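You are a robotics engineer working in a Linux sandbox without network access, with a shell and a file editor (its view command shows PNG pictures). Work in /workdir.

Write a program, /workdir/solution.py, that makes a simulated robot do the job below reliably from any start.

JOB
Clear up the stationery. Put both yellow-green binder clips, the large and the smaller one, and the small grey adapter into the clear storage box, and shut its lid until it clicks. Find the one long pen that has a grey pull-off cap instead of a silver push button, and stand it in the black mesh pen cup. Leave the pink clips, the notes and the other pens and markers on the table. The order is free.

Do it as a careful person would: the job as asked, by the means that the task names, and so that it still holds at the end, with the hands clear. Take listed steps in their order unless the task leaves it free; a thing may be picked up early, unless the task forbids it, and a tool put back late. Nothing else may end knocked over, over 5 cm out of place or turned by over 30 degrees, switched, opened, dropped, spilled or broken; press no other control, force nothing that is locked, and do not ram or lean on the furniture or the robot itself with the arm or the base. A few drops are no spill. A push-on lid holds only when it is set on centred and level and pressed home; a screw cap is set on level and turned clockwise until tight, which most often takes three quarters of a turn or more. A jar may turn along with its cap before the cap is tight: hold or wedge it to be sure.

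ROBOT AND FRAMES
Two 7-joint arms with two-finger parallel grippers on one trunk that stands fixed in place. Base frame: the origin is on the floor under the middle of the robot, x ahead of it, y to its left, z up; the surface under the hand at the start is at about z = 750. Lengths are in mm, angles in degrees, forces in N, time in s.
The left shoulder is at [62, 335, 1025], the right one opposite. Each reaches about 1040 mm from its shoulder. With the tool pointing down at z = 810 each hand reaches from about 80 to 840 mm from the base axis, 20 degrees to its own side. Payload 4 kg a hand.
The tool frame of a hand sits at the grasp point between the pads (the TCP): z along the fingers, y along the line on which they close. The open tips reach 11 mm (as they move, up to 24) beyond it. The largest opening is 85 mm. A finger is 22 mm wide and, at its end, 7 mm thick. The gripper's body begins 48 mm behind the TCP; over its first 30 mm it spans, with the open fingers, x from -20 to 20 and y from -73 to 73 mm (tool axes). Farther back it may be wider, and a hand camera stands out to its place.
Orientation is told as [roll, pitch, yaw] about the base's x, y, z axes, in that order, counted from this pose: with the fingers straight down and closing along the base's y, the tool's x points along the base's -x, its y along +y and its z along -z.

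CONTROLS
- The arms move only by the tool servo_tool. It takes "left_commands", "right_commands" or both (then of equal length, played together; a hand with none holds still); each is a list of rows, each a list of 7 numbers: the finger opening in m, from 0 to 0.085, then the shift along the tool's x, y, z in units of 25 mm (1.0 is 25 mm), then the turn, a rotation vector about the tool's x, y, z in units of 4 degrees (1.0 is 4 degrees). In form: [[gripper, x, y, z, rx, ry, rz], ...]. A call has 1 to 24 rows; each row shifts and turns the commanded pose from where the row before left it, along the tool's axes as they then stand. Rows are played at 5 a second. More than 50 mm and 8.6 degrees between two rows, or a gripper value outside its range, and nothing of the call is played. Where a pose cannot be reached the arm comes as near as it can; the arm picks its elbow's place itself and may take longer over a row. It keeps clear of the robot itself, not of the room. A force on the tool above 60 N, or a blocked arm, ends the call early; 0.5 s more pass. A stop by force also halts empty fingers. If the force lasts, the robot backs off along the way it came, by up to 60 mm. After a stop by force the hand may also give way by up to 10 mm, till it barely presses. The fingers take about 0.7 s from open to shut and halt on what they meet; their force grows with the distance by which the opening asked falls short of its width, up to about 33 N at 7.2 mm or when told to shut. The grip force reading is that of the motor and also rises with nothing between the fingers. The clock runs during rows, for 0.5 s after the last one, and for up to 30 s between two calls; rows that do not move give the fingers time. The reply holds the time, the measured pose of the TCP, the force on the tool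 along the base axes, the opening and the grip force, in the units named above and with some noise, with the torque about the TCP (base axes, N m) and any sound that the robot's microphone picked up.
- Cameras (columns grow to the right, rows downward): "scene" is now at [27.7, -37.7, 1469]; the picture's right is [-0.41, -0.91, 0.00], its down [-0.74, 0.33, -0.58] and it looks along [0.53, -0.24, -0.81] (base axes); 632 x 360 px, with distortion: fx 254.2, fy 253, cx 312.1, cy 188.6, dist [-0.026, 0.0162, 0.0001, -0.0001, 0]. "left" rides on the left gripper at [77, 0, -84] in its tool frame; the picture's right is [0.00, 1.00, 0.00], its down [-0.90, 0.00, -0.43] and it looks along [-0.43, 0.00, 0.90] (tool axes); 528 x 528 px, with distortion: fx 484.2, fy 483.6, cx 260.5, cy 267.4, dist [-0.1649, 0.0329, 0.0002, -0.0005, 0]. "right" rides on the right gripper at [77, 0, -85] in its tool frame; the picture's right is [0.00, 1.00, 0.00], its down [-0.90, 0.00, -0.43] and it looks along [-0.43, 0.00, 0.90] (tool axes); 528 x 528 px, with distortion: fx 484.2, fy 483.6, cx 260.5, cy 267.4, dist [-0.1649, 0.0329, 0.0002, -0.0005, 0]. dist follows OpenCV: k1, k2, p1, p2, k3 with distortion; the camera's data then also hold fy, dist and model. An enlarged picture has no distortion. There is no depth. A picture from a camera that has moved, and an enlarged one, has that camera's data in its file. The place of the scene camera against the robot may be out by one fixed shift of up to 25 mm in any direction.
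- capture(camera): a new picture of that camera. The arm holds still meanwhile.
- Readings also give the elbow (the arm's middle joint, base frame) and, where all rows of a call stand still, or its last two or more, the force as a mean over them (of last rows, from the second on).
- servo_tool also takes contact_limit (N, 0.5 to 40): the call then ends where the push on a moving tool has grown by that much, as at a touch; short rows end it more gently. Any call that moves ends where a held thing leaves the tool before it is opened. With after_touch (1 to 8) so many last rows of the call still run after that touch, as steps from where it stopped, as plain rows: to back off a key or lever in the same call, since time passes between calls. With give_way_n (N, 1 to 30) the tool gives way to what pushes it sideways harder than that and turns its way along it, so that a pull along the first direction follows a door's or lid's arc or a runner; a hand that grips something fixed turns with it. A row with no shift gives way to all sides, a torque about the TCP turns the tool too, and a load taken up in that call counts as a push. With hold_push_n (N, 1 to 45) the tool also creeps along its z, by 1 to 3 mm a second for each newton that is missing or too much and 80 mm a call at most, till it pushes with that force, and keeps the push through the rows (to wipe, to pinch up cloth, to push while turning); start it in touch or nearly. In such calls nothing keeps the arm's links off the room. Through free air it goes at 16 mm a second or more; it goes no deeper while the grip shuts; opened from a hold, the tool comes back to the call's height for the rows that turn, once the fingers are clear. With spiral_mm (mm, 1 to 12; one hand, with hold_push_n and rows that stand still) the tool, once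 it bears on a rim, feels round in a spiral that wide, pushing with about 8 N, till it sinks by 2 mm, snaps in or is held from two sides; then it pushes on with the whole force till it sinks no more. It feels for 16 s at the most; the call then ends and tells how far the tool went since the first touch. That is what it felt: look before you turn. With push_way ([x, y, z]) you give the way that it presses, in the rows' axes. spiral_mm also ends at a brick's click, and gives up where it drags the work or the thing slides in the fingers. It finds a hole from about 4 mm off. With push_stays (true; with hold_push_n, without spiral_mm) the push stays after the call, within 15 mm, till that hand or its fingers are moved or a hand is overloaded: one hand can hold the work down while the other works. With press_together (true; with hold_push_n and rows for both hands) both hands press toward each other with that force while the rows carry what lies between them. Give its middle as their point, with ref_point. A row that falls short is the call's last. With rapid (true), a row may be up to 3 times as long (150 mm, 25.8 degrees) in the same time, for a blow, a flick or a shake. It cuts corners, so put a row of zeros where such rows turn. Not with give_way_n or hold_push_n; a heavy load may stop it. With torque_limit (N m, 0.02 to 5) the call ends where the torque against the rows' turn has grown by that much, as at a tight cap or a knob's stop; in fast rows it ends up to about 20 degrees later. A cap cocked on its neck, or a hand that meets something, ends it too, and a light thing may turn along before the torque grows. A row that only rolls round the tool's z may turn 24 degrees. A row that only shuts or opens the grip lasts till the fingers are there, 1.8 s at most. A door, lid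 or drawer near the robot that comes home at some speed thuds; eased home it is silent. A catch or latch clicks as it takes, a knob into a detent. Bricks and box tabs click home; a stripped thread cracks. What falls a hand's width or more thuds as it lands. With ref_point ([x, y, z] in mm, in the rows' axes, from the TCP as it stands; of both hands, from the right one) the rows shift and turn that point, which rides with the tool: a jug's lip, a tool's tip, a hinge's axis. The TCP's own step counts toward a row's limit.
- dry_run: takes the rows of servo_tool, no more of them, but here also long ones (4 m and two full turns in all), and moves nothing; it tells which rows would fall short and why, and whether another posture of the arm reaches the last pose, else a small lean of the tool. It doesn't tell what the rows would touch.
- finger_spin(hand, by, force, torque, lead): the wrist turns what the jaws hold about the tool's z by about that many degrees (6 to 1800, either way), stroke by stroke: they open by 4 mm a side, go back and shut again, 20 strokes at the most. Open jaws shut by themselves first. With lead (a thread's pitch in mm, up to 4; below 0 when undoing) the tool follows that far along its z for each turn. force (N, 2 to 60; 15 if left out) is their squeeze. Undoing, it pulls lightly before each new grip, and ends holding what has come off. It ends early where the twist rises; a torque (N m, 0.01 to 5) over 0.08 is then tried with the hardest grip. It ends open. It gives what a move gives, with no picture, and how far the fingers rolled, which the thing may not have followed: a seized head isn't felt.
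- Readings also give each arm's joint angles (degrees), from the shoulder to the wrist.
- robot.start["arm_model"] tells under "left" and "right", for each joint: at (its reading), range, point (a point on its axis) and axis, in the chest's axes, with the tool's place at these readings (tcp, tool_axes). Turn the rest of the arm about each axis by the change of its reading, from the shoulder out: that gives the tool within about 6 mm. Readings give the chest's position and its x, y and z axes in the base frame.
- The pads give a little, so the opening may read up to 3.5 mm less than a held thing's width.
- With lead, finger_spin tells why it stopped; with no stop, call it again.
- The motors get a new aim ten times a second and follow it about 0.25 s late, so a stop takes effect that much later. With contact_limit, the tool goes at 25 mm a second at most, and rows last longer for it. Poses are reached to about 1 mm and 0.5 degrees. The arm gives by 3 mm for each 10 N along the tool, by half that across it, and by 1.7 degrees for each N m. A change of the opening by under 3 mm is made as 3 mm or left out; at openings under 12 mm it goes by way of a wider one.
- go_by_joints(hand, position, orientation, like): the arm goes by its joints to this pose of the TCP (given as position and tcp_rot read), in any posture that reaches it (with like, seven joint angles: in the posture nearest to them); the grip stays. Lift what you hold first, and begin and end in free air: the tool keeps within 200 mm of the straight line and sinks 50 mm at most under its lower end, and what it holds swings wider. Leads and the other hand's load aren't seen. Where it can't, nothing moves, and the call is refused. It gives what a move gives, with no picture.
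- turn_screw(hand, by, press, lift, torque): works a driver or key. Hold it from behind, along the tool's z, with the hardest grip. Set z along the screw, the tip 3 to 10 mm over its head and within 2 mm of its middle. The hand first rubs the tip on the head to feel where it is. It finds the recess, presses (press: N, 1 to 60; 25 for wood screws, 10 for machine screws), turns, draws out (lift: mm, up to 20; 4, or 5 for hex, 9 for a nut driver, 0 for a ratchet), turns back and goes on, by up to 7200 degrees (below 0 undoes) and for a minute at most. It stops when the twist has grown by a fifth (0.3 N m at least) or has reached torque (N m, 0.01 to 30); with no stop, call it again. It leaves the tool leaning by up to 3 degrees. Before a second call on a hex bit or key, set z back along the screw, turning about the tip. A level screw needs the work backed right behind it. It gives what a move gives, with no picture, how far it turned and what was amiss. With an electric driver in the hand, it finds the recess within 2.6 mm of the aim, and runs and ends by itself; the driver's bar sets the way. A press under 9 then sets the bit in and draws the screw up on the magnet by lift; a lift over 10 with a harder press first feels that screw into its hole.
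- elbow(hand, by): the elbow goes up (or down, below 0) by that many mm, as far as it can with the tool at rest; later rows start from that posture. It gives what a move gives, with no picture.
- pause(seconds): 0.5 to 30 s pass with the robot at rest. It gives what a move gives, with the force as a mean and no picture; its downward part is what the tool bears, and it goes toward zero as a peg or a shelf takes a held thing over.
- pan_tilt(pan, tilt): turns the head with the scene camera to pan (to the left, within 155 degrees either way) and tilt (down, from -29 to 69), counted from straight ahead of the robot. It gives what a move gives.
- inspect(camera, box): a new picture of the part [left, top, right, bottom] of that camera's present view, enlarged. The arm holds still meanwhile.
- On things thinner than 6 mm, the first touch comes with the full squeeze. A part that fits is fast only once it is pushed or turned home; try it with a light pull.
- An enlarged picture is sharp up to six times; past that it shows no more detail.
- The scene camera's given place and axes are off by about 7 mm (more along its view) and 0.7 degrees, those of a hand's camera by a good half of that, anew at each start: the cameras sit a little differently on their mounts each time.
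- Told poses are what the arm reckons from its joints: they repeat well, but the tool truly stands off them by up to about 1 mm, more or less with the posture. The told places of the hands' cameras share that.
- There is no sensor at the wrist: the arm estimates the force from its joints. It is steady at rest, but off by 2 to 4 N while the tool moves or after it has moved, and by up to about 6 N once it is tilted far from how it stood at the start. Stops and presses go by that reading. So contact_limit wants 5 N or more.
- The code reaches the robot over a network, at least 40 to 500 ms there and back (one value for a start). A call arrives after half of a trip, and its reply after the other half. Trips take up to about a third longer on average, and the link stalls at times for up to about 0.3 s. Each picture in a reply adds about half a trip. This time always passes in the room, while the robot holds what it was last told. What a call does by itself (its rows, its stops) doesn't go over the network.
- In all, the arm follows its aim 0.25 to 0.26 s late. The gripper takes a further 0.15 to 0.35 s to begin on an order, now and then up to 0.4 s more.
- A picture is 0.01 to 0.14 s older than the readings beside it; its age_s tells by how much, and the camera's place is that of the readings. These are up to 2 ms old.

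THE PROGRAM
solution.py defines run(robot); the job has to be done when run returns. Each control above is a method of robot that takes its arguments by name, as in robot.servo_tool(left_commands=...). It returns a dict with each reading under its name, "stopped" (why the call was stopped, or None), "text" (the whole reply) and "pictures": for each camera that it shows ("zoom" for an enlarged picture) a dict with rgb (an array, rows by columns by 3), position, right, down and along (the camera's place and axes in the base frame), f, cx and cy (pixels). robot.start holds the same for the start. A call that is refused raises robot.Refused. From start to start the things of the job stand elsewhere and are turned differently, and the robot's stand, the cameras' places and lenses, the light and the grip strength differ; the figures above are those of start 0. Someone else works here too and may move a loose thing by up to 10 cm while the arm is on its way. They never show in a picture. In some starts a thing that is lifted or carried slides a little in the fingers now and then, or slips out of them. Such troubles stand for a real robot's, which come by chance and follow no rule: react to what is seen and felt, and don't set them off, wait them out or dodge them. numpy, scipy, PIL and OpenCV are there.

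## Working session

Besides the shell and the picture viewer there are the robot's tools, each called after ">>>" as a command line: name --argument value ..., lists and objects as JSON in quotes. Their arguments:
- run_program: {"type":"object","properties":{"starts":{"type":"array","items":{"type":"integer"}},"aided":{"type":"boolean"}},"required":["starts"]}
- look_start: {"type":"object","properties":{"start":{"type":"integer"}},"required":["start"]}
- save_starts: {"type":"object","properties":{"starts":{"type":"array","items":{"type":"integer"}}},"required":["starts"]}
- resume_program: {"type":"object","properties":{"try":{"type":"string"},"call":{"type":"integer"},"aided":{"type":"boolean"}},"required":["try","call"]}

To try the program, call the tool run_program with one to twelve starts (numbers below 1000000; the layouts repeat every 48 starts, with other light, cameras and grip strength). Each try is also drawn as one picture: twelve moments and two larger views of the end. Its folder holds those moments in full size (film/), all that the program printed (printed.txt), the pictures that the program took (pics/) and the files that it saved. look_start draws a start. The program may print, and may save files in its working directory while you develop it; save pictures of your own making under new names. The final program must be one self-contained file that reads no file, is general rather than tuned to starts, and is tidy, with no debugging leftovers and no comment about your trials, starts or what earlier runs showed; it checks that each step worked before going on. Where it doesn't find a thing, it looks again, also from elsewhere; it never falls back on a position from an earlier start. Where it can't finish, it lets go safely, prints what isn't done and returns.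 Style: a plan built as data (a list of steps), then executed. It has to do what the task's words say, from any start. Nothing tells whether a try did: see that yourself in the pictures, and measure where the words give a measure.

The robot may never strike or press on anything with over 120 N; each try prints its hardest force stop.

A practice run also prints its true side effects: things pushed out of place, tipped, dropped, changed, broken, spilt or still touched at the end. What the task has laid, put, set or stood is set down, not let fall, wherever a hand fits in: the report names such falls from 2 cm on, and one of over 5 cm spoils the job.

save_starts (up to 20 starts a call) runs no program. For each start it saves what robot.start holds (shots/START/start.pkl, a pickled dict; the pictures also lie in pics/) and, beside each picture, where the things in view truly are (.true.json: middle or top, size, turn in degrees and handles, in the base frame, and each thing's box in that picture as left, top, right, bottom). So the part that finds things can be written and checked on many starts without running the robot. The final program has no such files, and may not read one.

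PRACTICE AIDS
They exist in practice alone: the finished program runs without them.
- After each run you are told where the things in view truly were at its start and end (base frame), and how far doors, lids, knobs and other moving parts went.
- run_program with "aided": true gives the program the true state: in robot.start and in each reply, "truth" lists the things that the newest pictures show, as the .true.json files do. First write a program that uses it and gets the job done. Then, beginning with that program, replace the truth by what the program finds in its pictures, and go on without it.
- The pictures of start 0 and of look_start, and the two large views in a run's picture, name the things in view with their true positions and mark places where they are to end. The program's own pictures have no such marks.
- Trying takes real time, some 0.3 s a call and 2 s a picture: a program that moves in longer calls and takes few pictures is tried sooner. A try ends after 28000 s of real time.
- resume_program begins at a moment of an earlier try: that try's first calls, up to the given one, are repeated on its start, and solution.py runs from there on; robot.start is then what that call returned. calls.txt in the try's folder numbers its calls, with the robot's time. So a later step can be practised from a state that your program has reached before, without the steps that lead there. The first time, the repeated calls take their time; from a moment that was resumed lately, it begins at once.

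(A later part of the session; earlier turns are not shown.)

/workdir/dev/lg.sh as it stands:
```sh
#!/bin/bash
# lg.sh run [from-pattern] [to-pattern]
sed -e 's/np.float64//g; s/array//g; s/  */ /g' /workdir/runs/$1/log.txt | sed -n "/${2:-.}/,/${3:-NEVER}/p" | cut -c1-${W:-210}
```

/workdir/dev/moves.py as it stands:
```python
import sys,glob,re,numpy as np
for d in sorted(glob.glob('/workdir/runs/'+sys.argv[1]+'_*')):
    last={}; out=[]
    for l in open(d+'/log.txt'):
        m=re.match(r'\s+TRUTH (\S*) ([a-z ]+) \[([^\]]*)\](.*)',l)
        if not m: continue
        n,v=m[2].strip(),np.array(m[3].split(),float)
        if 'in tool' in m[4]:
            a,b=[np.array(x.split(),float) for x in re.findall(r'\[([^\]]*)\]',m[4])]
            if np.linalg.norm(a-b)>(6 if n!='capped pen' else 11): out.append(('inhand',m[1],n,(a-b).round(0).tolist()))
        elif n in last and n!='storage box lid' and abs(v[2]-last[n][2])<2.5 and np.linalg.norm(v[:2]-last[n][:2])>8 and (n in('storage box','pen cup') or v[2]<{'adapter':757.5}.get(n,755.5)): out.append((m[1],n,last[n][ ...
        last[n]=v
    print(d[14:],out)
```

>>> run_program --starts '[55,58,59,60,61,62,63,65,66,67]' --aided true

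```text
start 55: the program ran to its end; ended at 442 s after 281 calls; force stops 0; side effects: storage box tipped; storage box was pushed out of place; picture: runs/013_start55/film.png
truly, at the start (base frame, mm): large binder clip middle [504.0, -162.0, 754.0], turned 97.0 degrees; storage box middle [775.0, -154.0, 798.0], turned 152.0 degrees; medium binder clip middle [447.0, -300.0, 753.0], turned 112.0 degrees; adapter middle [495.0, -397.0, 756.0], turned 78.0 degrees; storage box lid middle [646.0, -87.0, 827.0], turned to 182.3 degrees (shut 0.0, open 182.0); capped pen middle [520.0, -285.0, 755.0], turned 0.0 degrees; pen cup middle [485.0, 367.0, 799.0], turned -119.0 degrees; medium green clip jaw middle [447.0, -299.0, 756.0], turned to -0.0 degrees (shut 0.0, open 36.0); upper medium green clip handle middle [438.0, -279.0, 754.0], turned to -0.0 degrees (shut 0.0, open 163.0); lower medium green clip handle middle [438.0, -279.0, 751.0], turned to -0.0 degrees (shut 0.0, open 163.0); black pen button middle [672.0, 28.0, 756.0], slid to -0.0 (shut 0.0, open 7.0); pen cap middle [521.0, -229.0, 755.0], turned 0.0 degrees; memo note middle [707.0, 43.0, 750.0], its own corners [[688.0, -7.0, 750.0], [757.0, 24.0, 750.0], [727.0, 93.0, 750.0], [657.0, 63.0, 750.0]], 100% lying open; upper large green clip handle middle [500.0, -132.0, 754.0], turned to -0.0 degrees (shut 0.0, open 162.0); lower large green clip handle middle [500.0, -132.0, 752.0], turned to -0.0 degrees (shut 0.0, open 162.0); large green clip jaw middle [504.0, -160.0, 758.0], turned to -0.0 degrees (shut 0.0, open 36.0)
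truly, at the end (base frame, mm): large binder clip middle [675.0, -27.0, 757.0], turned 17.0 degrees; storage box middle [738.0, -131.0, 828.0], turned 149.0 degrees; adapter middle [630.0, -36.0, 759.0], turned 135.0 degrees; storage box lid middle [623.0, -64.0, 754.0], turned to 101.8 degrees (shut 0.0, open 182.0); capped pen middle [508.0, 364.0, 816.0], turned -12.0 degrees; pen cup middle [485.0, 367.0, 799.0], turned -119.0 degrees; pen cap middle [530.0, 358.0, 867.0], turned -12.0 degrees
truly, parts that move: storage box lid turns from 0 (shut) to 182 (open) degrees: 182.3 at the start, 101.8 to 182.3 on the way, 101.8 at the end; medium green clip jaw turns from 0 (shut) to 36 (open) degrees: -0 at the start, -0 to -0 on the way, -0 at the end; upper medium green clip handle turns from 0 (shut) to 163 (open) degrees: -0 at the start, -0 to -0 on the way, -0 at the end; lower medium green clip handle turns from 0 (shut) to 163 (open) degrees: -0 at the start, -0 to -0 on the way, -0 at the end; black pen button slides from 0 (shut) to 7 (open) mm: -0 at the start, -0 to -0 on the way, -0 at the end; upper large green clip handle turns from 0 (shut) to 162 (open) degrees: -0 at the start, -0 to -0 on the way, -0 at the end; lower large green clip handle turns from 0 (shut) to 162 (open) degrees: -0 at the start, -0 to -0 on the way, -0 at the end; large green clip jaw turns from 0 (shut) to 36 (open) degrees: -0 at the start, -0 to -0 on the way, -0 at the end
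press the lid shut: the box is not where it stood
press the lid shut: no click at 2 N, with the lid -9 mm above its seat
press the lid shut: no click at 1 N, with the lid -7 mm above its seat
Not done: press the lid shut

start 58: the program ran to its end; ended at 267 s after 154 calls; force stops 0; side effects: none; picture: runs/013_start58/film.png
truly, at the start (base frame, mm): large binder clip middle [399.0, 2.0, 754.0], turned -126.0 degrees; storage box middle [799.0, -163.0, 798.0], turned 47.0 degrees; medium binder clip middle [359.0, 61.0, 753.0], turned 37.0 degrees; adapter middle [358.0, -116.0, 756.0], turned 11.0 degrees; storage box lid middle [898.0, -57.0, 827.0], turned to 182.3 degrees (shut 0.0, open 182.0); capped pen middle [420.0, -235.0, 755.0], turned 0.0 degrees; pen cup middle [413.0, 420.0, 799.0], turned -92.0 degrees; medium green clip jaw middle [359.0, 62.0, 756.0], turned to -0.0 degrees (shut 0.0, open 36.0); pen cap middle [421.0, -179.0, 755.0], turned 0.0 degrees; upper medium green clip handle middle [377.0, 75.0, 754.0], turned to -0.0 degrees (shut 0.0, open 163.0); large green clip jaw middle [398.0, 1.0, 758.0], turned to -0.0 degrees (shut 0.0, open 36.0); upper large green clip handle middle [381.0, -22.0, 754.0], turned to -0.0 degrees (shut 0.0, open 162.0); lower large green clip handle middle [382.0, -22.0, 752.0], turned to -0.0 degrees (shut 0.0, open 162.0)
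truly, at the end (base frame, mm): large binder clip middle [768.0, -166.0, 757.0], turned 46.0 degrees; storage box middle [800.0, -165.0, 798.0], turned 47.0 degrees; adapter middle [806.0, -123.0, 759.0], turned 42.0 degrees; storage box lid middle [799.0, -167.0, 855.0], turned to -0.0 degrees (shut 0.0, open 182.0); capped pen middle [415.0, 418.0, 819.0], turned -103.0 degrees; pen cup middle [413.0, 420.0, 799.0], turned -92.0 degrees; pen cap middle [415.0, 417.0, 875.0], turned -103.0 degrees; phone middle [590.0, -432.0, 754.0], turned 84.0 degrees; black pen refill middle [610.0, 281.0, 753.0], slid to -0.0 (shut 0.0, open 7.0)
truly, parts that move: storage box lid turns from 0 (shut) to 182 (open) degrees: 182.3 at the start, -0 to 182.3 on the way, -0 at the end; medium green clip jaw turns from 0 (shut) to 36 (open) degrees: -0 at the start, -0 to -0 on the way, -0 at the end; upper medium green clip handle turns from 0 (shut) to 163 (open) degrees: -0 at the start, -0 to -0 on the way, -0 at the end; large green clip jaw turns from 0 (shut) to 36 (open) degrees: -0 at the start, -0 to -0 on the way, -0 at the end; upper large green clip handle turns from 0 (shut) to 162 (open) degrees: -0 at the start, -0 to -0 on the way, -0 at the end; lower large green clip handle turns from 0 (shut) to 162 (open) degrees: -0 at the start, -0 to -0 on the way, -0 at the end; black pen refill slides from 0 (shut) to 7 (open) mm: -0 at the start, -0 to -0 on the way, -0 at the end; black pen button slides from 0 (shut) to 7 (open) mm: -0 at the start, -0 to -0 on the way, -0 at the end
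Done.

start 59: the program ran to its end; ended at 302 s after 151 calls; force stops 0; side effects: none; picture: runs/013_start59/film.png
truly, at the start (base frame, mm): large binder clip middle [634.0, -31.0, 754.0], turned 126.0 degrees; storage box middle [754.0, -223.0, 798.0], turned 45.0 degrees; medium binder clip middle [409.0, -115.0, 753.0], turned -80.0 degrees; adapter middle [507.0, -339.0, 756.0], turned 124.0 degrees; storage box lid middle [856.0, -121.0, 827.0], turned to 182.3 degrees (shut 0.0, open 182.0); capped pen middle [520.0, -235.0, 755.0], turned 0.0 degrees; pen cup middle [614.0, 378.0, 799.0], turned 120.0 degrees
truly, at the end (base frame, mm): large binder clip middle [786.0, -236.0, 757.0], turned -120.0 degrees; storage box middle [755.0, -226.0, 798.0], turned 45.0 degrees; medium binder clip middle [720.0, -222.0, 756.0], turned -120.0 degrees; adapter middle [749.0, -192.0, 759.0], turned -120.0 degrees; storage box lid middle [753.0, -227.0, 855.0], turned to -0.0 degrees (shut 0.0, open 182.0); capped pen middle [618.0, 375.0, 819.0], turned -95.0 degrees; pen cup middle [614.0, 378.0, 799.0], turned 120.0 degrees; pen cap middle [618.0, 374.0, 875.0], turned -95.0 degrees
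truly, parts that move: storage box lid turns from 0 (shut) to 182 (open) degrees: 182.3 at the start, -0 to 182.3 on the way, -0 at the end; medium green clip jaw turns from 0 (shut) to 36 (open) degrees: -0 at the start, -0 to -0 on the way, -0 at the end; upper medium green clip handle turns from 0 (shut) to 163 (open) degrees: -0 at the start, -0 to -0 on the way, -0 at the end; lower medium green clip handle turns from 0 (shut) to 163 (open) degrees: -0 at the start, -0 to -0 on the way, -0 at the end; upper large green clip handle turns from 0 (shut) to 162 (open) degrees: -0 at the start, -0 to -0 on the way, -0 at the end; lower large green clip handle turns from 0 (shut) to 162 (open) degrees: -0 at the start, -0 to -0 on the way, -0 at the end; large green clip jaw turns from 0 (shut) to 36 (open) degrees: -0 at the start, -0 to -0 on the way, -0 at the end; black pen button slides from 0 (shut) to 7 (open) mm: -0 at the start, -0 to -0 on the way, -0 at the end
Done.

start 60: the program ran to its end; ended at 254 s after 155 calls; force stops 0; side effects: none; picture: runs/013_start60/film.png
truly, at the start (base frame, mm): large binder clip middle [404.0, 67.0, 754.0], turned 104.0 degrees; storage box middle [662.0, -65.0, 798.0], turned 79.0 degrees; medium binder clip middle [380.0, -55.0, 753.0], turned -4.0 degrees; adapter middle [447.0, -325.0, 756.0], turned -177.0 degrees; storage box lid middle [689.0, 78.0, 827.0], turned to 182.3 degrees (shut 0.0, open 182.0); capped pen middle [420.0, -235.0, 755.0], turned 0.0 degrees; pen cup middle [477.0, 357.0, 799.0], turned 8.0 degrees; large green clip jaw middle [403.0, 68.0, 758.0], turned to -0.0 degrees (shut 0.0, open 36.0); upper large green clip handle middle [396.0, 96.0, 754.0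], turned to -0.0 degrees (shut 0.0, open 162.0); lower large green clip handle middle [396.0, 96.0, 752.0], turned to -0.0 degrees (shut 0.0, open 162.0); medium green clip jaw middle [381.0, -55.0, 756.0], turned to -0.0 degrees (shut 0.0, open 36.0); upper medium green clip handle middle [404.0, -57.0, 754.0], turned to -0.0 degrees (shut 0.0, open 163.0); lower medium green clip handle middle [404.0, -57.0, 751.0], turned to -0.0 degrees (shut 0.0, open 163.0)
truly, at the end (base frame, mm): storage box middle [662.0, -66.0, 798.0], turned 80.0 degrees; adapter middle [700.0, -36.0, 759.0], turned 80.0 degrees; storage box lid middle [662.0, -68.0, 855.0], turned to -0.0 degrees (shut 0.0, open 182.0); capped pen middle [475.0, 363.0, 819.0], turned -15.0 degrees; pen cup middle [477.0, 357.0, 799.0], turned 8.0 degrees; pen cap middle [476.0, 363.0, 875.0], turned -15.0 degrees; phone middle [590.0, -432.0, 754.0], turned 84.0 degrees; black pen refill middle [610.0, 281.0, 753.0], slid to -0.0 (shut 0.0, open 7.0)
truly, parts that move: storage box lid turns from 0 (shut) to 182 (open) degrees: 182.3 at the start, -0 to 182.3 on the way, -0 at the end; large green clip jaw turns from 0 (shut) to 36 (open) degrees: -0 at the start, -0 to -0 on the way, -0 at the end; upper large green clip handle turns from 0 (shut) to 162 (open) degrees: -0 at the start, -0 to -0 on the way, -0 at the end; lower large green clip handle turns from 0 (shut) to 162 (open) degrees: -0 at the start, -0 to -0 on the way, -0 at the end; medium green clip jaw turns from 0 (shut) to 36 (open) degrees: -0 at the start, -0 to -0 on the way, -0 at the end; upper medium green clip handle turns from 0 (shut) to 163 (open) degrees: -0 at the start, -0 to -0 on the way, -0 at the end; lower medium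 green clip handle turns from 0 (shut) to 163 (open) degrees: -0 at the start, -0 to -0 on the way, -0 at the end; black pen refill slides from 0 (shut) to 7 (open) mm: -0 at the start, -0 to -0 on the way, -0 at the end
Done.

start 61: the program ran to its end; ended at 269 s after 155 calls; force stops 0; side effects: none; picture: runs/013_start61/film.png
truly, at the start (base frame, mm): large binder clip middle [473.0, 11.0, 754.0], turned 175.0 degrees; storage box middle [763.0, -46.0, 798.0], turned 37.0 degrees; medium binder clip middle [328.0, 229.0, 753.0], turned 49.0 degrees; adapter middle [330.0, -174.0, 756.0], turned -2.0 degrees; storage box lid middle [879.0, 41.0, 827.0], turned to 182.3 degrees (shut 0.0, open 182.0); capped pen middle [470.0, -185.0, 755.0], turned 0.0 degrees; pen cup middle [619.0, 438.0, 799.0], turned 1.0 degrees; pen cap middle [471.0, -129.0, 755.0], turned 0.0 degrees; large green clip jaw middle [471.0, 11.0, 758.0], turned to -0.0 degrees (shut 0.0, open 36.0); upper large green clip handle middle [443.0, 14.0, 754.0], turned to -0.0 degrees (shut 0.0, open 162.0); lower large green clip handle middle [443.0, 14.0, 752.0], turned to -0.0 degrees (shut 0.0, open 162.0); medium green clip jaw middle [329.0, 230.0, 756.0], turned to -0.0 degrees (shut 0.0, open 36.0); upper medium green clip handle middle [344.0, 247.0, 754.0], turned to -0.0 degrees (shut 0.0, open 163.0); lower medium green clip handle middle [344.0, 247.0, 751.0], turned to -0.0 degrees (shut 0.0, open 163.0); black pen button middle [622.0, 128.0, 756.0], slid to -0.0 (shut 0.0, open 7.0); memo note middle [657.0, 143.0, 750.0], its own corners [[638.0, 93.0, 750.0], [707.0, 124.0, 750.0], [677.0, 193.0, 750.0], [607.0, 163.0, 750.0]], 100% lying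 open
truly, at the end (base frame, mm): large binder clip middle [779.0, -36.0, 757.0], turned -113.0 degrees; storage box middle [764.0, -50.0, 798.0], turned 36.0 degrees; medium binder clip middle [731.0, -37.0, 756.0], turned 35.0 degrees; adapter middle [759.0, -85.0, 761.0], turned 36.0 degrees; storage box lid middle [763.0, -51.0, 855.0], turned to -0.0 degrees (shut 0.0, open 182.0); capped pen middle [620.0, 414.0, 816.0], turned -85.0 degrees; pen cup middle [619.0, 438.0, 799.0], turned 1.0 degrees; pen cap middle [620.0, 392.0, 868.0], turned -85.0 degrees; phone middle [640.0, -382.0, 754.0], turned 84.0 degrees
truly, parts that move: storage box lid turns from 0 (shut) to 182 (open) degrees: 182.3 at the start, -0 to 182.3 on the way, -0 at the end; large green clip jaw turns from 0 (shut) to 36 (open) degrees: -0 at the start, -0 to -0 on the way, -0 at the end; upper large green clip handle turns from 0 (shut) to 162 (open) degrees: -0 at the start, -0 to -0 on the way, -0 at the end; lower large green clip handle turns from 0 (shut) to 162 (open) degrees: -0 at the start, -0 to -0 on the way, -0 at the end; medium green clip jaw turns from 0 (shut) to 36 (open) degrees: -0 at the start, -0 to -0 on the way, -0 at the end; upper medium green clip handle turns from 0 (shut) to 163 (open) degrees: -0 at the start, -0 to -0 on the way, -0 at the end; lower medium green clip handle turns from 0 (shut) to 163 (open) degrees: -0 at the start, -0 to -0 on the way, -0 at the end; black pen button slides from 0 (shut) to 7 (open) mm: -0 at the start, -0 to -0 on the way, -0 at the end
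Done.

start 62: the program ran to its end; ended at 293 s after 151 calls; force stops 0; side effects: none; picture: runs/013_start62/film.png
truly, at the start (base frame, mm): large binder clip middle [362.0, 224.0, 754.0], turned 116.0 degrees; storage box middle [736.0, -117.0, 798.0], turned 169.0 degrees; adapter middle [548.0, -361.0, 756.0], turned -63.0 degrees; storage box lid middle [593.0, -90.0, 827.0], turned to 182.3 degrees (shut 0.0, open 182.0); capped pen middle [470.0, -235.0, 755.0], turned 0.0 degrees; pen cup middle [457.0, 392.0, 799.0], turned 129.0 degrees; large green clip jaw middle [362.0, 226.0, 758.0], turned to -0.0 degrees (shut 0.0, open 36.0); black pen button middle [622.0, 78.0, 756.0], slid to -0.0 (shut 0.0, open 7.0); upper large green clip handle middle [349.0, 251.0, 754.0], turned to -0.0 degrees (shut 0.0, open 162.0); lower large green clip handle middle [349.0, 251.0, 752.0], turned to -0.0 degrees (shut 0.0, open 162.0); memo note middle [657.0, 93.0, 750.0], its own corners [[638.0, 43.0, 750.0], [708.0, 74.0, 750.0], [677.0, 143.0, 750.0], [607.0, 113.0, 750.0]], 100% lying open; gel pen middle [688.0, 108.0, 755.0], turned 113.0 degrees; memo note middle [646.0, 195.0, 750.0], its own corners [[678.0, 152.0, 750.0], [690.0, 227.0, 750.0], [614.0, 239.0, 750.0], [603.0, 164.0, 750.0]], 100% lying open; medium pink clip jaw middle [704.0, 135.0, 756.0], turned to -0.0 degrees (shut 0.0, open 36.0); medium binder clip middle [703.0, 134.0, 753.0], turned 58.0 degrees; small pink clip jaw middle [654.0, 246.0, 755.0], turned to -0.0 degrees (shut 0.0, open 36.0)
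truly, at the end (base frame, mm): large binder clip middle [716.0, -144.0, 757.0], turned -26.0 degrees; storage box middle [738.0, -117.0, 798.0], turned 169.0 degrees; medium binder clip middle [746.0, -93.0, 756.0], turned 168.0 degrees; adapter middle [774.0, -125.0, 759.0], turned -15.0 degrees; storage box lid middle [741.0, -118.0, 855.0], turned to -0.0 degrees (shut 0.0, open 182.0); capped pen middle [458.0, 391.0, 819.0], turned -102.0 degrees; pen cup middle [457.0, 392.0, 799.0], turned 129.0 degrees; pen cap middle [457.0, 390.0, 875.0], turned -102.0 degrees; phone middle [640.0, -432.0, 754.0], turned 84.0 degrees
truly, parts that move: storage box lid turns from 0 (shut) to 182 (open) degrees: 182.3 at the start, -0 to 182.3 on the way, -0 at the end; large green clip jaw turns from 0 (shut) to 36 (open) degrees: -0 at the start, -0 to -0 on the way, -0 at the end; black pen button slides from 0 (shut) to 7 (open) mm: -0 at the start, -0 to -0 on the way, -0 at the end; upper large green clip handle turns from 0 (shut) to 162 (open) degrees: -0 at the start, -0 to -0 on the way, -0 at the end; lower large green clip handle turns from 0 (shut) to 162 (open) degrees: -0 at the start, -0 to -0 on the way, -0 at the end; medium pink clip jaw turns from 0 (shut) to 36 (open) degrees: -0 at the start, -0 to -0 on the way, -0 at the end; small pink clip jaw turns from 0 (shut) to 36 (open) degrees: -0 at the start, -0 to -0 on the way, -0 at the end; upper medium green clip handle turns from 0 (shut) to 163 (open) degrees: -0 at the start, -0 to -0 on the way, -0 at the end
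Done.

start 63: the program ran to its end; ended at 359 s after 183 calls; force stops 0; side effects: none; picture: runs/013_start63/film.png
truly, at the start (base frame, mm): large binder clip middle [611.0, 269.0, 754.0], turned 130.0 degrees; storage box middle [651.0, -136.0, 798.0], turned -101.0 degrees; medium binder clip middle [691.0, -3.0, 753.0], turned 111.0 degrees; adapter middle [411.0, 4.0, 756.0], turned 156.0 degrees; storage box lid middle [624.0, -279.0, 827.0], turned to 182.3 degrees (shut 0.0, open 182.0); capped pen middle [470.0, -235.0, 755.0], turned 0.0 degrees; pen cup middle [496.0, 401.0, 799.0], turned -173.0 degrees; pen cap middle [471.0, -179.0, 755.0], turned 0.0 degrees
truly, at the end (base frame, mm): storage box middle [651.0, -135.0, 798.0], turned -100.0 degrees; adapter middle [688.0, -103.0, 759.0], turned 79.0 degrees; storage box lid middle [651.0, -133.0, 855.0], turned to -0.0 degrees (shut 0.0, open 182.0); capped pen middle [496.0, 395.0, 819.0], turned -107.0 degrees; pen cup middle [496.0, 401.0, 799.0], turned -173.0 degrees; pen cap middle [496.0, 394.0, 875.0], turned -107.0 degrees; phone middle [640.0, -432.0, 754.0], turned 84.0 degrees
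truly, parts that move: storage box lid turns from 0 (shut) to 182 (open) degrees: 182.3 at the start, -0 to 182.3 on the way, -0 at the end; upper large green clip handle turns from 0 (shut) to 162 (open) degrees: -0 at the start, -0 to -0 on the way, -0 at the end; lower large green clip handle turns from 0 (shut) to 162 (open) degrees: -0 at the start, -0 to -0 on the way, -0 at the end; large green clip jaw turns from 0 (shut) to 36 (open) degrees: -0 at the start, -0 to -0 on the way, -0 at the end; medium green clip jaw turns from 0 (shut) to 36 (open) degrees: -0 at the start, -0 to -0 on the way, -0 at the end; upper medium green clip handle turns from 0 (shut) to 163 (open) degrees: -0 at the start, -0 to -0 on the way, -0 at the end; lower medium green clip handle turns from 0 (shut) to 163 (open) degrees: -0 at the start, -0 to -0 on the way, -0 at the end; black pen button slides from 0 (shut) to 7 (open) mm: -0 at the start, -0 to -0 on the way, -0 at the end
stand the capped pen in the cup: the thing slipped out of the fingers
stand the capped pen in the cup: the thing slipped out of the fingers
Done.

start 65: the program ran to its end; ended at 290 s after 175 calls; force stops 0; side effects: none; picture: runs/013_start65/film.png
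truly, at the start (base frame, mm): large binder clip middle [349.0, 106.0, 754.0], turned -54.0 degrees; storage box middle [596.0, -199.0, 798.0], turned -88.0 degrees; medium binder clip middle [459.0, -61.0, 753.0], turned -167.0 degrees; adapter middle [391.0, -158.0, 756.0], turned -121.0 degrees; storage box lid middle [602.0, -344.0, 827.0], turned to 182.3 degrees (shut 0.0, open 182.0); capped pen middle [420.0, -285.0, 755.0], turned 0.0 degrees; pen cup middle [457.0, 101.0, 799.0], turned -61.0 degrees; pen cap middle [421.0, -229.0, 755.0], turned 0.0 degrees
truly, at the end (base frame, mm): large binder clip middle [564.0, -198.0, 757.0], turned -58.0 degrees; storage box middle [596.0, -198.0, 798.0], turned -88.0 degrees; adapter middle [620.0, -152.0, 759.0], turned -88.0 degrees; storage box lid middle [596.0, -196.0, 855.0], turned to -0.0 degrees (shut 0.0, open 182.0); capped pen middle [455.0, 105.0, 830.0], turned -154.0 degrees; pen cup middle [457.0, 101.0, 799.0], turned -61.0 degrees; phone middle [590.0, -482.0, 754.0], turned 84.0 degrees
truly, parts that move: storage box lid turns from 0 (shut) to 182 (open) degrees: 182.3 at the start, -0 to 182.3 on the way, -0 at the end; medium green clip jaw turns from 0 (shut) to 36 (open) degrees: -0 at the start, -0 to -0 on the way, -0 at the end; upper medium green clip handle turns from 0 (shut) to 163 (open) degrees: -0 at the start, -0 to -0 on the way, -0 at the end; lower medium green clip handle turns from 0 (shut) to 163 (open) degrees: -0 at the start, -0 to -0 on the way, 0 at the end; large green clip jaw turns from 0 (shut) to 36 (open) degrees: -0 at the start, -0 to -0 on the way, -0 at the end; upper large green clip handle turns from 0 (shut) to 162 (open) degrees: -0 at the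 start, -0 to -0 on the way, -0 at the end; lower large green clip handle turns from 0 (shut) to 162 (open) degrees: -0 at the start, -0 to -0 on the way, -0 at the end; black pen button slides from 0 (shut) to 7 (open) mm: -0 at the start, -0 to -0 on the way, -0 at the end
stand the capped pen in the cup: the fingers closed to 0 mm, not to the 12 mm of the capped pen
Done.

start 66: the program ran to its end; ended at 278 s after 147 calls; force stops 0; side effects: none; picture: runs/013_start66/film.png
truly, at the start (base frame, mm): large binder clip middle [289.0, -55.0, 754.0], turned -111.0 degrees; storage box middle [794.0, -182.0, 798.0], turned -156.0 degrees; medium binder clip middle [398.0, 4.0, 753.0], turned -128.0 degrees; adapter middle [345.0, -208.0, 756.0], turned -92.0 degrees; storage box lid middle [661.0, -242.0, 827.0], turned to 182.3 degrees (shut 0.0, open 182.0); capped pen middle [420.0, -235.0, 755.0], turned 0.0 degrees; pen cup middle [385.0, 413.0, 799.0], turned -18.0 degrees; pen cap middle [421.0, -179.0, 755.0], turned 0.0 degrees; medium green clip jaw middle [397.0, 3.0, 756.0], turned to -0.0 degrees (shut 0.0, open 36.0); upper medium green clip handle middle [383.0, -15.0, 754.0], turned to -0.0 degrees (shut 0.0, open 163.0); lower medium green clip handle middle [384.0, -15.0, 751.0], turned to -0.0 degrees (shut 0.0, open 163.0); upper large green clip handle middle [279.0, -83.0, 754.0], turned to -0.0 degrees (shut 0.0, open 162.0); lower large green clip handle middle [279.0, -83.0, 752.0], turned to -0.0 degrees (shut 0.0, open 162.0); large green clip jaw middle [289.0, -56.0, 758.0], turned to -0.0 degrees (shut 0.0, open 36.0); black pen button middle [572.0, 78.0, 756.0], slid to -0.0 (shut 0.0, open 7.0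)
truly, at the end (base frame, mm): large binder clip middle [786.0, -158.0, 757.0], turned -124.0 degrees; storage box middle [796.0, -182.0, 798.0], turned -155.0 degrees; adapter middle [824.0, -142.0, 759.0], turned -142.0 degrees; storage box lid middle [798.0, -181.0, 855.0], turned to -0.0 degrees (shut 0.0, open 182.0); capped pen middle [390.0, 411.0, 819.0], turned -113.0 degrees; pen cup middle [385.0, 413.0, 799.0], turned -18.0 degrees; pen cap middle [389.0, 410.0, 875.0], turned -113.0 degrees; phone middle [590.0, -432.0, 754.0], turned 84.0 degrees; black pen refill middle [610.0, 281.0, 753.0], slid to -0.0 (shut 0.0, open 7.0)
truly, parts that move: storage box lid turns from 0 (shut) to 182 (open) degrees: 182.3 at the start, -0 to 182.3 on the way, -0 at the end; medium green clip jaw turns from 0 (shut) to 36 (open) degrees: -0 at the start, -0 to -0 on the way, -0 at the end; upper medium green clip handle turns from 0 (shut) to 163 (open) degrees: -0 at the start, -0 to -0 on the way, -0 at the end; lower medium green clip handle turns from 0 (shut) to 163 (open) degrees: -0 at the start, -0 to -0 on the way, -0 at the end; upper large green clip handle turns from 0 (shut) to 162 (open) degrees: -0 at the start, -0 to -0 on the way, -0 at the end; lower large green clip handle turns from 0 (shut) to 162 (open) degrees: -0 at the start, -0 to -0 on the way, -0 at the end; large green clip jaw turns from 0 (shut) to 36 (open) degrees: -0 at the start, -0 to -0 on the way, -0 at the end; black pen button slides from 0 (shut) to 7 (open) mm: -0 at the start, -0 to -0 on the way, -0 at the end
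Done.

start 67: the program ran to its end; ended at 278 s after 152 calls; force stops 0; side effects: none; picture: runs/013_start67/film.png
truly, at the start (base frame, mm): storage box middle [693.0, -279.0, 798.0], turned 54.0 degrees; medium binder clip middle [316.0, -88.0, 753.0], turned 129.0 degrees; adapter middle [487.0, -68.0, 756.0], turned -25.0 degrees; storage box lid middle [778.0, -162.0, 827.0], turned to 182.3 degrees (shut 0.0, open 182.0); capped pen middle [420.0, -285.0, 755.0], turned 0.0 degrees; pen cup middle [408.0, 43.0, 799.0], turned 114.0 degrees; black pen button middle [572.0, 28.0, 756.0], slid to -0.0 (shut 0.0, open 7.0); memo note middle [607.0, 43.0, 750.0], its own corners [[588.0, -7.0, 750.0], [658.0, 24.0, 750.0], [627.0, 93.0, 750.0], [557.0, 63.0, 750.0]], 100% lying open; gel pen middle [638.0, 58.0, 755.0], turned 113.0 degrees; black pen button middle [681.0, 112.0, 772.0], slid to -0.0 (shut 0.0, open 7.0); medium pink clip jaw middle [654.0, 85.0, 756.0], turned to -0.0 degrees (shut 0.0, open 36.0); memo note middle [596.0, 145.0, 750.0], its own corners [[628.0, 102.0, 750.0], [640.0, 177.0, 750.0], [564.0, 189.0, 750.0], [553.0, 114.0, 750.0]], 100% lying open; medium binder clip middle [653.0, 84.0, 753.0], turned 58.0 degrees; memo note middle [643.0, 117.0, 751.0], its own corners [[678.0, 158.0, 750.0], [603.0, 152.0, 751.0], [609.0, 77.0, 756.0], [684.0, 82.0, 750.0]], 100% lying open; upper medium pink clip handle middle [666.0, 104.0, 754.0], turned to -0.0 degrees (shut 0.0, open 163.0); gel pen middle [642.0, 173.0, 763.0], turned -151.0 degrees
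truly, at the end (base frame, mm): large binder clip middle [667.0, -270.0, 757.0], turned -157.0 degrees; storage box middle [693.0, -282.0, 798.0], turned 54.0 degrees; medium binder clip middle [713.0, -300.0, 756.0], turned 99.0 degrees; adapter middle [686.0, -337.0, 759.0], turned 54.0 degrees; storage box lid middle [692.0, -284.0, 855.0], turned to -0.0 degrees (shut 0.0, open 182.0); capped pen middle [409.0, 40.0, 819.0], turned -145.0 degrees; pen cup middle [408.0, 43.0, 799.0], turned 114.0 degrees; phone middle [590.0, -482.0, 754.0], turned 84.0 degrees
truly, parts that move: storage box lid turns from 0 (shut) to 182 (open) degrees: 182.3 at the start, -0 to 182.3 on the way, -0 at the end; black pen button slides from 0 (shut) to 7 (open) mm: -0 at the start, -0 to -0 on the way, -0 at the end; medium pink clip jaw turns from 0 (shut) to 36 (open) degrees: -0 at the start, -0 to -0 on the way, -0 at the end; upper medium pink clip handle turns from 0 (shut) to 163 (open) degrees: -0 at the start, -0 to -0 on the way, -0 at the end; medium green clip jaw turns from 0 (shut) to 36 (open) degrees: -0 at the start, -0 to -0 on the way, -0 at the end; upper large green clip handle turns from 0 (shut) to 162 (open) degrees: -0 at the start, -0 to -0 on the way, -0 at the end; large green clip jaw turns from 0 (shut) to 36 (open) degrees: -0 at the start, -0 to -0 on the way, -0 at the end; upper medium green clip handle turns from 0 (shut) to 163 (open) degrees: -0 at the start, -0 to -0 on the way, -0 at the end
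Done.
```

```bash
cd /workdir; python dev/moves.py 013; W=330 dev/lg.sh 013_start55 "STEP put the adapter" "STEP stand" | grep -v "^camera" | head -52
```

```text
013_start55 [('', 'storage box', [746.0, -130.0, 828.0, 153.0], [738.0, -131.0, 828.0, 149.0])]
013_start58 []
013_start59 []
013_start60 []
013_start61 []
013_start62 []
013_start63 [('', 'capped pen', [470.0, -235.0, 755.0, 0.0], [467.0, -212.0, 755.0, 3.0]), ('', 'capped pen', [467.0, -212.0, 755.0, 3.0], [467.0, -195.0, 755.0, 1.0])]
013_start65 []
013_start66 []
013_start67 [('inhand', '', 'adapter', [-7.0, 0.0, -2.0])]
== STEP put the adapter into the box 161.6
see adapter [(([ 505.18, -419.21]), 257, 12, 0.59)]
see adapter [(([ 497.49, -396.15]), 257, 12, 0.93)]
approach right [ 497.49 -396.15 775.69] [77.47 0. 0. ] cost 13.12 open 34.0 t 165.4
see adapter [(([ 497.13, -393.87]), 77, 12, 0.9)]
corrected [-0.36 2.28] 0.0
lowered None [ 0.67 -0.93 0.11] [0.4, -0.3, 0.9] w 33.9
grip 18.0 of 18 44.9 [0.7, -1.1, -0.3]
 TRUTH adapter [634. -42. 912. 137. 1.] in tool [-2.83 -0.36 19.32] model [ 0. 0. 20.69]
box match 0.74 shares [0.57] [617.07 -83.6 ] -27.46 182.0 0.0
 TRUTH adapter [ 618. -25. 1131. 22. 25.] in tool [-4.78 -1.38 19.18] model [ 0. 0. 20.69]
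box match 1.30 shares [0.72] [635.12 -73.36] -27.7 182.0 0.0
box Box(xy=([635.12, -73.36]), yaw=(-27.698561663078465), lid=182.0, rise=(0.0))
approach right [631.43 -39.71 780.69] [137.37 0. 0. ] cost 9.76 open 29.0 t 190.6
lowered None [-0.33 -0.19 -0.59] [0.1, 0.3, -0.7] w 18.0
 TRUTH adapter [634. -42. 759. 138. 0.]
in box adapter [(([633.62, -40.96]), 315, 12, 0.91)]
== STEP bring the lid within reach 212.2
box match 1.23 shares [0.3] [ 741.53 -130.38] -27.01 182.0 0.0
box match 1.20 shares [0.43] [654.06 -78.31] -29.34 182.0 0.0
box match 1.54 shares [0.62] [628.64 -74.89] -26.31 182.0 0.0
box Box(xy=([628.64, -74.89]), yaw=(-26.30911027138339), lid=182.0, rise=(0.0))
lid swing [ 80. -100. 18.5] spin 0.0 [[62.0, -80.0], [82.0, -80.0], [82.0, -80.0], [82.0, -90.0], [72.0, -100.0]] cost 103.48
lid swing [120. 92. 18.5] spin 0.0 [[50.0, 70.0], [62.0, 80.0], [62.0, 80.0], [38.0, 100.0], [38.0, 100.0]] cost 25.37
== STEP swing the lid over 220.8
lid swing [ 80. -100. 18.5] spin 0.0 [[62.0, -80.0], [82.0, -80.0], [82.0, -80.0], [82.0, -90.0], [72.0, -100.0]] cost 103.48
lid swing [120. 92. 18.5] spin 0.0 [[50.0, 70.0], [62.0, 80.0], [62.0, 80.0], [38.0, 100.0], [38.0, 100.0]] cost 25.37
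approach right [ 752.15 -255.78 787.7 ] [70. 50. 70.] cost 25.37 open 0.0 t 220.8
swung None [-1.0, 1.0, -1.1]
 TRUTH large binder clip [675. -27. 757. 17. 4.]
 TRUTH storage box [ 738. -131. 828. 149. 78.]
 TRUTH medium binder clip [631. -94. 756. 116. 3.]
 TRUTH adapter [630. -36. 759. 135. 0.]
 TRUTH storage box lid [623. -64. 754. 101.8 0. ]
box match 1.28 shares [0.43 0.4 0.36] [624.41 -66.76] -30.69 92.0 0.0
box match 1.09 shares [0.32 0.43 0. ] [ 718.02 -143.01] -31.2 0.0 0.0
box match 1.28 shares [0.52 0.47 0.54] [621.72 -66.95] -30.53 182.0 0.0
lid angle 84 share 0.66
box Box(xy=([621.72, -66.95]), yaw=(-30.531419839569423), lid=0.0, rise=(0.0))
== STEP press the lid shut 271.2
approach left [571.33 -37.23 901.74] [-55.68 0. 0. ] cost 0.22 open 0.0 t 65.7
press [-0.1, 1.1, 0.1] -6.88 False
press [-0.1, 1.3, 0.6] -10.39 False
box match 1.25 shares [0.45 0.35 0.39] [628.84 -55.73] -30.02 92.0 0.0
box match 0.90 shares [0. 0.13 0.28] [636.05 -64.22] -30.98 182.0 0.0
box match 1.28 shares [0. 0.15 0.14] [ 709.66 -102.06] -30.89 0.0 0.0
TROUBLE press the lid shut the box is not where it stood
lid swing [120. -92. 18.5] spin 45.0 [[38.0, -70.0], [38.0, -70.0], [38.0, -70.0]] cost 26.94
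lid swing [120. 92. 18.5] spin 0.0 [[38.0, 80.0], [38.0, 80.0], [38.0, 80.0]] cost 14.53
approach right [ 673.3 -217.73 977.44] [80. 38. 80.] cost 14.53 open 0.0 t 274.9
swung None [-0.3, -0.5, -0.8]
box match 1.14 shares [0.32 0.37 0.3 ] [634.36 -68.06] -30.96 0.0 0.0
```

View /workdir/runs/013_start55/film.png

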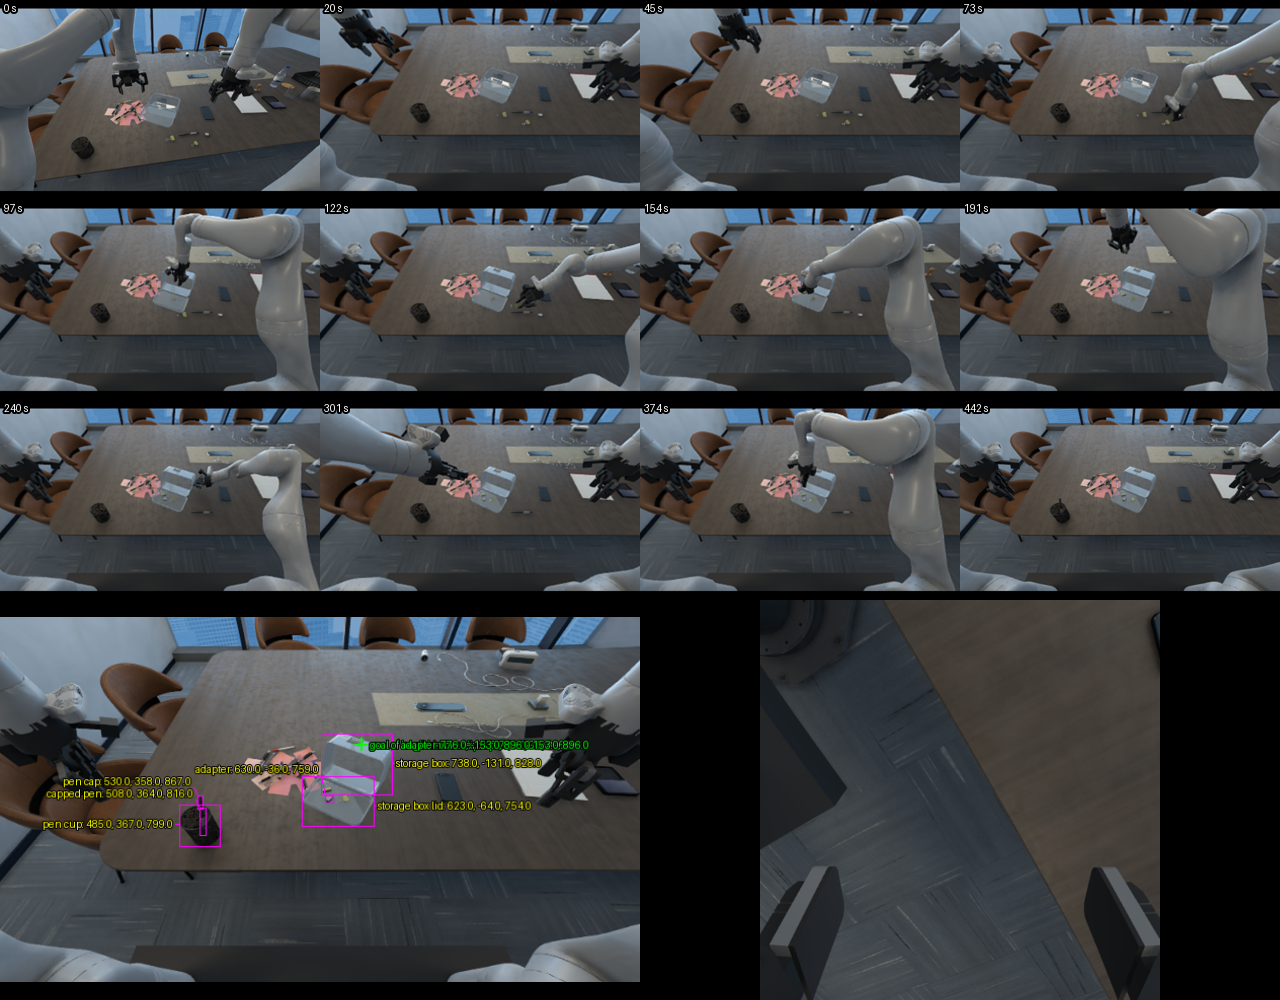

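```bash
cd /workdir && W=200 dev/lg.sh 013_start55 "." "STEP put the other" | grep -v "TRUTH.*\(clip\|adapter\|pen\)" | head -40; ls runs/013_start55/pics | grep png | head -16 | tr '\n' ' '; grep -h "^box match" runs/01[1-3]*/log.txt | head -0; for d in runs/01[1-3]_*; do echo -n "$d "; grep -m2 "^box match" $d/log.txt | sed 's/  */ /g; s/box match//' | tr '\n' '|'; grep -m1 "scene shift" $d/log.txt | sed 's/  */ /g; s/Cup.*//'; done
```

```text
camera left [-3.29 -3.37 2.08] 0.54
camera right [ 2.46 -1.74 -2.38] 0.9
== STEP find the box and the pen cup 0.0
DRY right [118.6, -31.8, 80.5, 85.0, 31.9, 99.2, 145.9] [ -1.45 6.48 -0. 84.12 0.1 89.2 -178.65] -> (([-18.01, 2.61, -0. , 93.89, -0. , 83.5 , 78.01]), (29.50368905447769)) right hand would fall short
cannot follow right [([ 427.5, -337.2, 1130.1]), ([ 419.58, -352.67, 1125.08]), ([ 411.67, -368.13, 1120.07]), ([ 403.75, -383.6 , 1115.05]), ([ 395.83, -399.07, 1110.03]), ([ 387.92, -414.53, 1105.02
 TRUTH storage box [ 775. -154. 798. 152. 0.]
 TRUTH storage box lid [646. -87. 827. 182.3 0. ]
box match 1.24 shares [0. 0.25 0.37] [ 921.03 -236.4 ] 154.63 182.0 18.99
cup [0.47 0.83 0.74 0.5 0.83] [489.19 365.91]
camera left [ 1.67 -3.25 2.41] 0.57
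box match 0.64 shares [0.] [470.24 300.34] -180.0 182.0 0.0
camera left [-3.42 -4.63 6.05] 0.87
box match 0.78 shares [0.] [ 428.42 -242.77] -176.91 182.0 0.0
box match 0.82 shares [0.14] [ 434.67 -192.22] -178.81 182.0 0.0
box match 0.85 shares [0.23] [291.61 195.77] -179.76 182.0 0.0
box match 1.06 shares [0.27] [290.39 302.36] 179.93 182.0 0.0
box match 0.90 shares [0.] [102.5 530. ] -90.0 182.0 0.0
box match 0.74 shares [0.] [472.5 300. ] -180.0 182.0 0.0
box match 0.55 shares [0.] [470. 345.] -180.0 182.0 0.0
box match 1.09 shares [0.22] [639.3 -81.47] 152.03 182.0 0.0
box match 1.57 shares [0.69] [641.97 -82.51] -26.32 182.0 0.0
box match 1.77 shares [0.45] [644.84 -82.46] -28.46 182.0 0.0
box Box(xy=([644.84, -82.46]), yaw=(-28.464673115167216), lid=182.0, rise=(0.0))
== STEP put one yellow-green clip into the box 54.8
see yellow-green clip [(([ 453.33, -323.34]), 111, 6.5, (0.9)), (([ 512.5 , -179.01]), 96, 9, (0.9))]
see yellow-green clip [(([ 447.14, -297.74]), 114, 6.5, (0.91))]
approach right [ 447.95 -299.56 775.37] [114. 0. 0.] cost 15.45 open 41.0 t 13.2
see yellow-green clip [(([ 447.32, -300.51]), 111, 6.5, (0.91))]
corrected [ 0.18 -2.77] -3.0
lowered None [ 0.17 -0.33 -0.17] [1.6, 1.1, -0.5] w 41.1
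grip 25.2 of 25 44.9 [0.8, 1.0, -0.3]
box match 0.72 shares [0.5] [646.38 -89.87] -29.41 182.0 0.0
approach right [ 632.45 -108.83 780.37] [121.54 0. 0. ] cost 5.23 open 36.2 t 83.4
lowered None [ 0.25 -1.47 -0.17] [0.2, 1.4, 0.0] w 24.9
 TRUTH storage box [ 741. -132. 828. 156. 78.]
 TRUTH storage box lid [620. -78. 754. 102. 0.]
in box yellow-green clip [(([ 632.89, -108.12]), 123, 6.5, (0.91)), (([ 504.76, -163.45]), 84, 6.5, (0.71))]
== STEP put the other yellow-green clip into the box 101.6
see yellow-green clip [(([ 453.33, -323.34]), 111, 6.5, (0.9)), (([ 512.5 , -179.01]), 96, 9, (0.9))]
see yellow-green clip [(([ 504.67, -163.35]), 96, 9, (0.91))]
000_left.png 000_right.png 000_scene.png 010_scene.png 011_zoom.png 012_zoom.png 013_zoom.png 014_zoom.png 015_zoom.png 019_left.png 023_left.png 026_left.png 030_left.png 033_left.png 037_left.png 040_left.png runs/011_start1  1.54 shares [0.34 0.94 0.93] [631.94 -84.08] 113.13 182.0 12.84| 2.12 shares [0.68] [635.19 -95.65] 115.07 182.0 0.0|scene shift [ 3.24 -11.56 -12.84] 
runs/011_start16  1.51 shares [1. 1. 1.] [ 602.06 -172.5 ] 170.1 182.0 17.11| 2.13 shares [0.76] [ 594.52 -177.84] 169.89 182.0 0.0|scene shift [ -7.54 -5.34 -17.11] 
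runs/011_start22  1.60 shares [0.48 0.46 0.73] [ 833.83 -196.52] 4.93 182.0 19.02| 2.08 shares [0.92] [ 824.89 -191.01] 4.06 182.0 0.0|scene shift [ -8.94 5.51 -19.02] 
runs/011_start25  1.19 shares [0.42 0.58 0.4 ] [900.81 -88.8 ] -142.78 182.0 8.37| 2.01 shares [0.48] [ 886.38 -101.62] -142.57 182.0 0.0|scene shift [-14.43 -12.82 -8.37] 
runs/012_start16  1.52 shares [1. 1. 1.] [ 601.78 -172.54] 170.09 182.0 17.49| 2.10 shares [0.75] [ 594.42 -177.8 ] 169.8 182.0 0.0|scene shift [ -7.36 -5.25 -17.49] 
runs/012_start2  1.57 shares [0.7 0.95 0.94] [832.75 -55.08] -108.93 182.0 17.89| 2.18 shares [0.63] [845.04 -56.66] -109.02 182.0 0.0|scene shift [ 12.29 -1.58 -17.89] 
runs/012_start3  1.66 shares [0.91 0.91 0.91] [ 691.03 -140.6 ] -129.78 182.0 20.11| 2.12 shares [0.73] [ 690.4 -136.43] -129.3 182.0 0.0|scene shift [ -0.64 4.17 -20.11] 
runs/012_start4  1.72 shares [0.96 0.96 0.96] [ 760.5 -168.71] 92.9 182.0 9.31| 2.18 shares [0.7] [ 773.22 -177.08] 93.35 182.0 0.0|scene shift [12.72 -8.37 -9.31] 
runs/012_start5  2.01 shares [0.46 0.85 0.47] [ 839.94 -166.74] 67.72 182.0 3.52| 2.20 shares [0.77] [ 833.16 -176.01] 65.81 182.0 0.0|scene shift [-6.78 -9.27 -3.52] 
runs/012_start6  1.55 shares [0.66 0.47 0.65] [ 872.52 -129.81] 37.9 182.0 -22.18| 2.08 shares [0.89] [ 821.52 -120.82] 38.2 182.0 0.0|scene shift [-51. 8.99 22.18] 
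runs/012_start7  1.38 shares [0.6 0.53 0.82] [ 797.37 -156.56] 153.57 182.0 6.17| 2.23 shares [0.74] [ 776.1 -150.73] 152.95 182.0 0.0|scene shift [-21.27 5.83 -6.17] 
runs/012_start8  1.62 shares [0.41 0.93 0.93] [ 788.56 -243.06] 30.16 182.0 16.26| 2.20 shares [0.71] [ 810.53 -258.93] 29.39 182.0 0.0|scene shift [ 21.98 -15.87 -16.26] 
runs/013_start55  1.24 shares [0. 0.25 0.37] [ 921.03 -236.4 ] 154.63 182.0 18.99| 0.64 shares [0.] [470.24 300.34] -180.0 182.0 0.0|runs/013_start58  1.81 shares [0.62 0.61 0.67] [ 839.2 -155.78] 46.26 182.0 14.74| 2.24 shares [0.85] [ 799.86 -167.19] 48.07 182.0 0.0|scene shift [-39.33 -11.41 -14.74] 
runs/013_start59  1.82 shares [0.41 0.99 0.98] [ 719.84 -232.07] 44.39 182.0 12.88| 2.25 shares [0.73] [ 752.95 -226.52] 45.52 182.0 0.0|scene shift [ 33.11 5.55 -12.88] 
runs/013_start60  1.84 shares [0.42 0.97 0.92] [669.89 -56.89] 79.79 182.0 21.17| 2.03 shares [0.5] [665.34 -64.67] 78.78 182.0 0.0|scene shift [ -4.55 -7.78 -21.17] 
runs/013_start61  1.54 shares [0.73 0.93 0.92] [749.62 -40.02] 37.25 182.0 20.63| 2.15 shares [0.92] [760.49 -45.35] 36.58 182.0 0.0|scene shift [ 10.87 -5.34 -20.63] 
runs/013_start62  1.27 shares [0.55 0.39 0.63] [ 736.4 -103.55] 169.19 182.0 23.06| 2.07 shares [0.65] [ 737.65 -119.35] 169.11 182.0 0.0|scene shift [ 1.25 -15.8 -23.06] 
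runs/013_start63  1.75 shares [0.24 1. 1. ] [ 620.49 -146.22] -101.7 182.0 27.56| 2.00 shares [0.63] [ 654.46 -135.17] -99.87 182.0 0.0|scene shift [ 33.97 11.05 -27.56] 
runs/013_start65  1.69 shares [0.44 0.89 0.89] [ 570.47 -185.19] -87.72 182.0 29.8| 2.27 shares [0.74] [ 592.66 -197.57] -87.71 182.0 0.0|scene shift [ 22.2 -12.37 -29.8 ] 
runs/013_start66  1.62 shares [0.47 0.9 0.9 ] [ 781.74 -174.56] -155.61 182.0 10.48| 2.18 shares [0.66] [ 795.48 -184.68] -156.41 182.0 0.0|scene shift [ 13.74 -10.12 -10.48] 
runs/013_start67  1.83 shares [0.59 0.68 0.67] [ 690.05 -285.79] 53.39 182.0 12.03| 2.32 shares [0.86] [ 689.16 -282.75] 53.48 182.0 0.0|scene shift [ -0.9 3.04 -12.03] 
```

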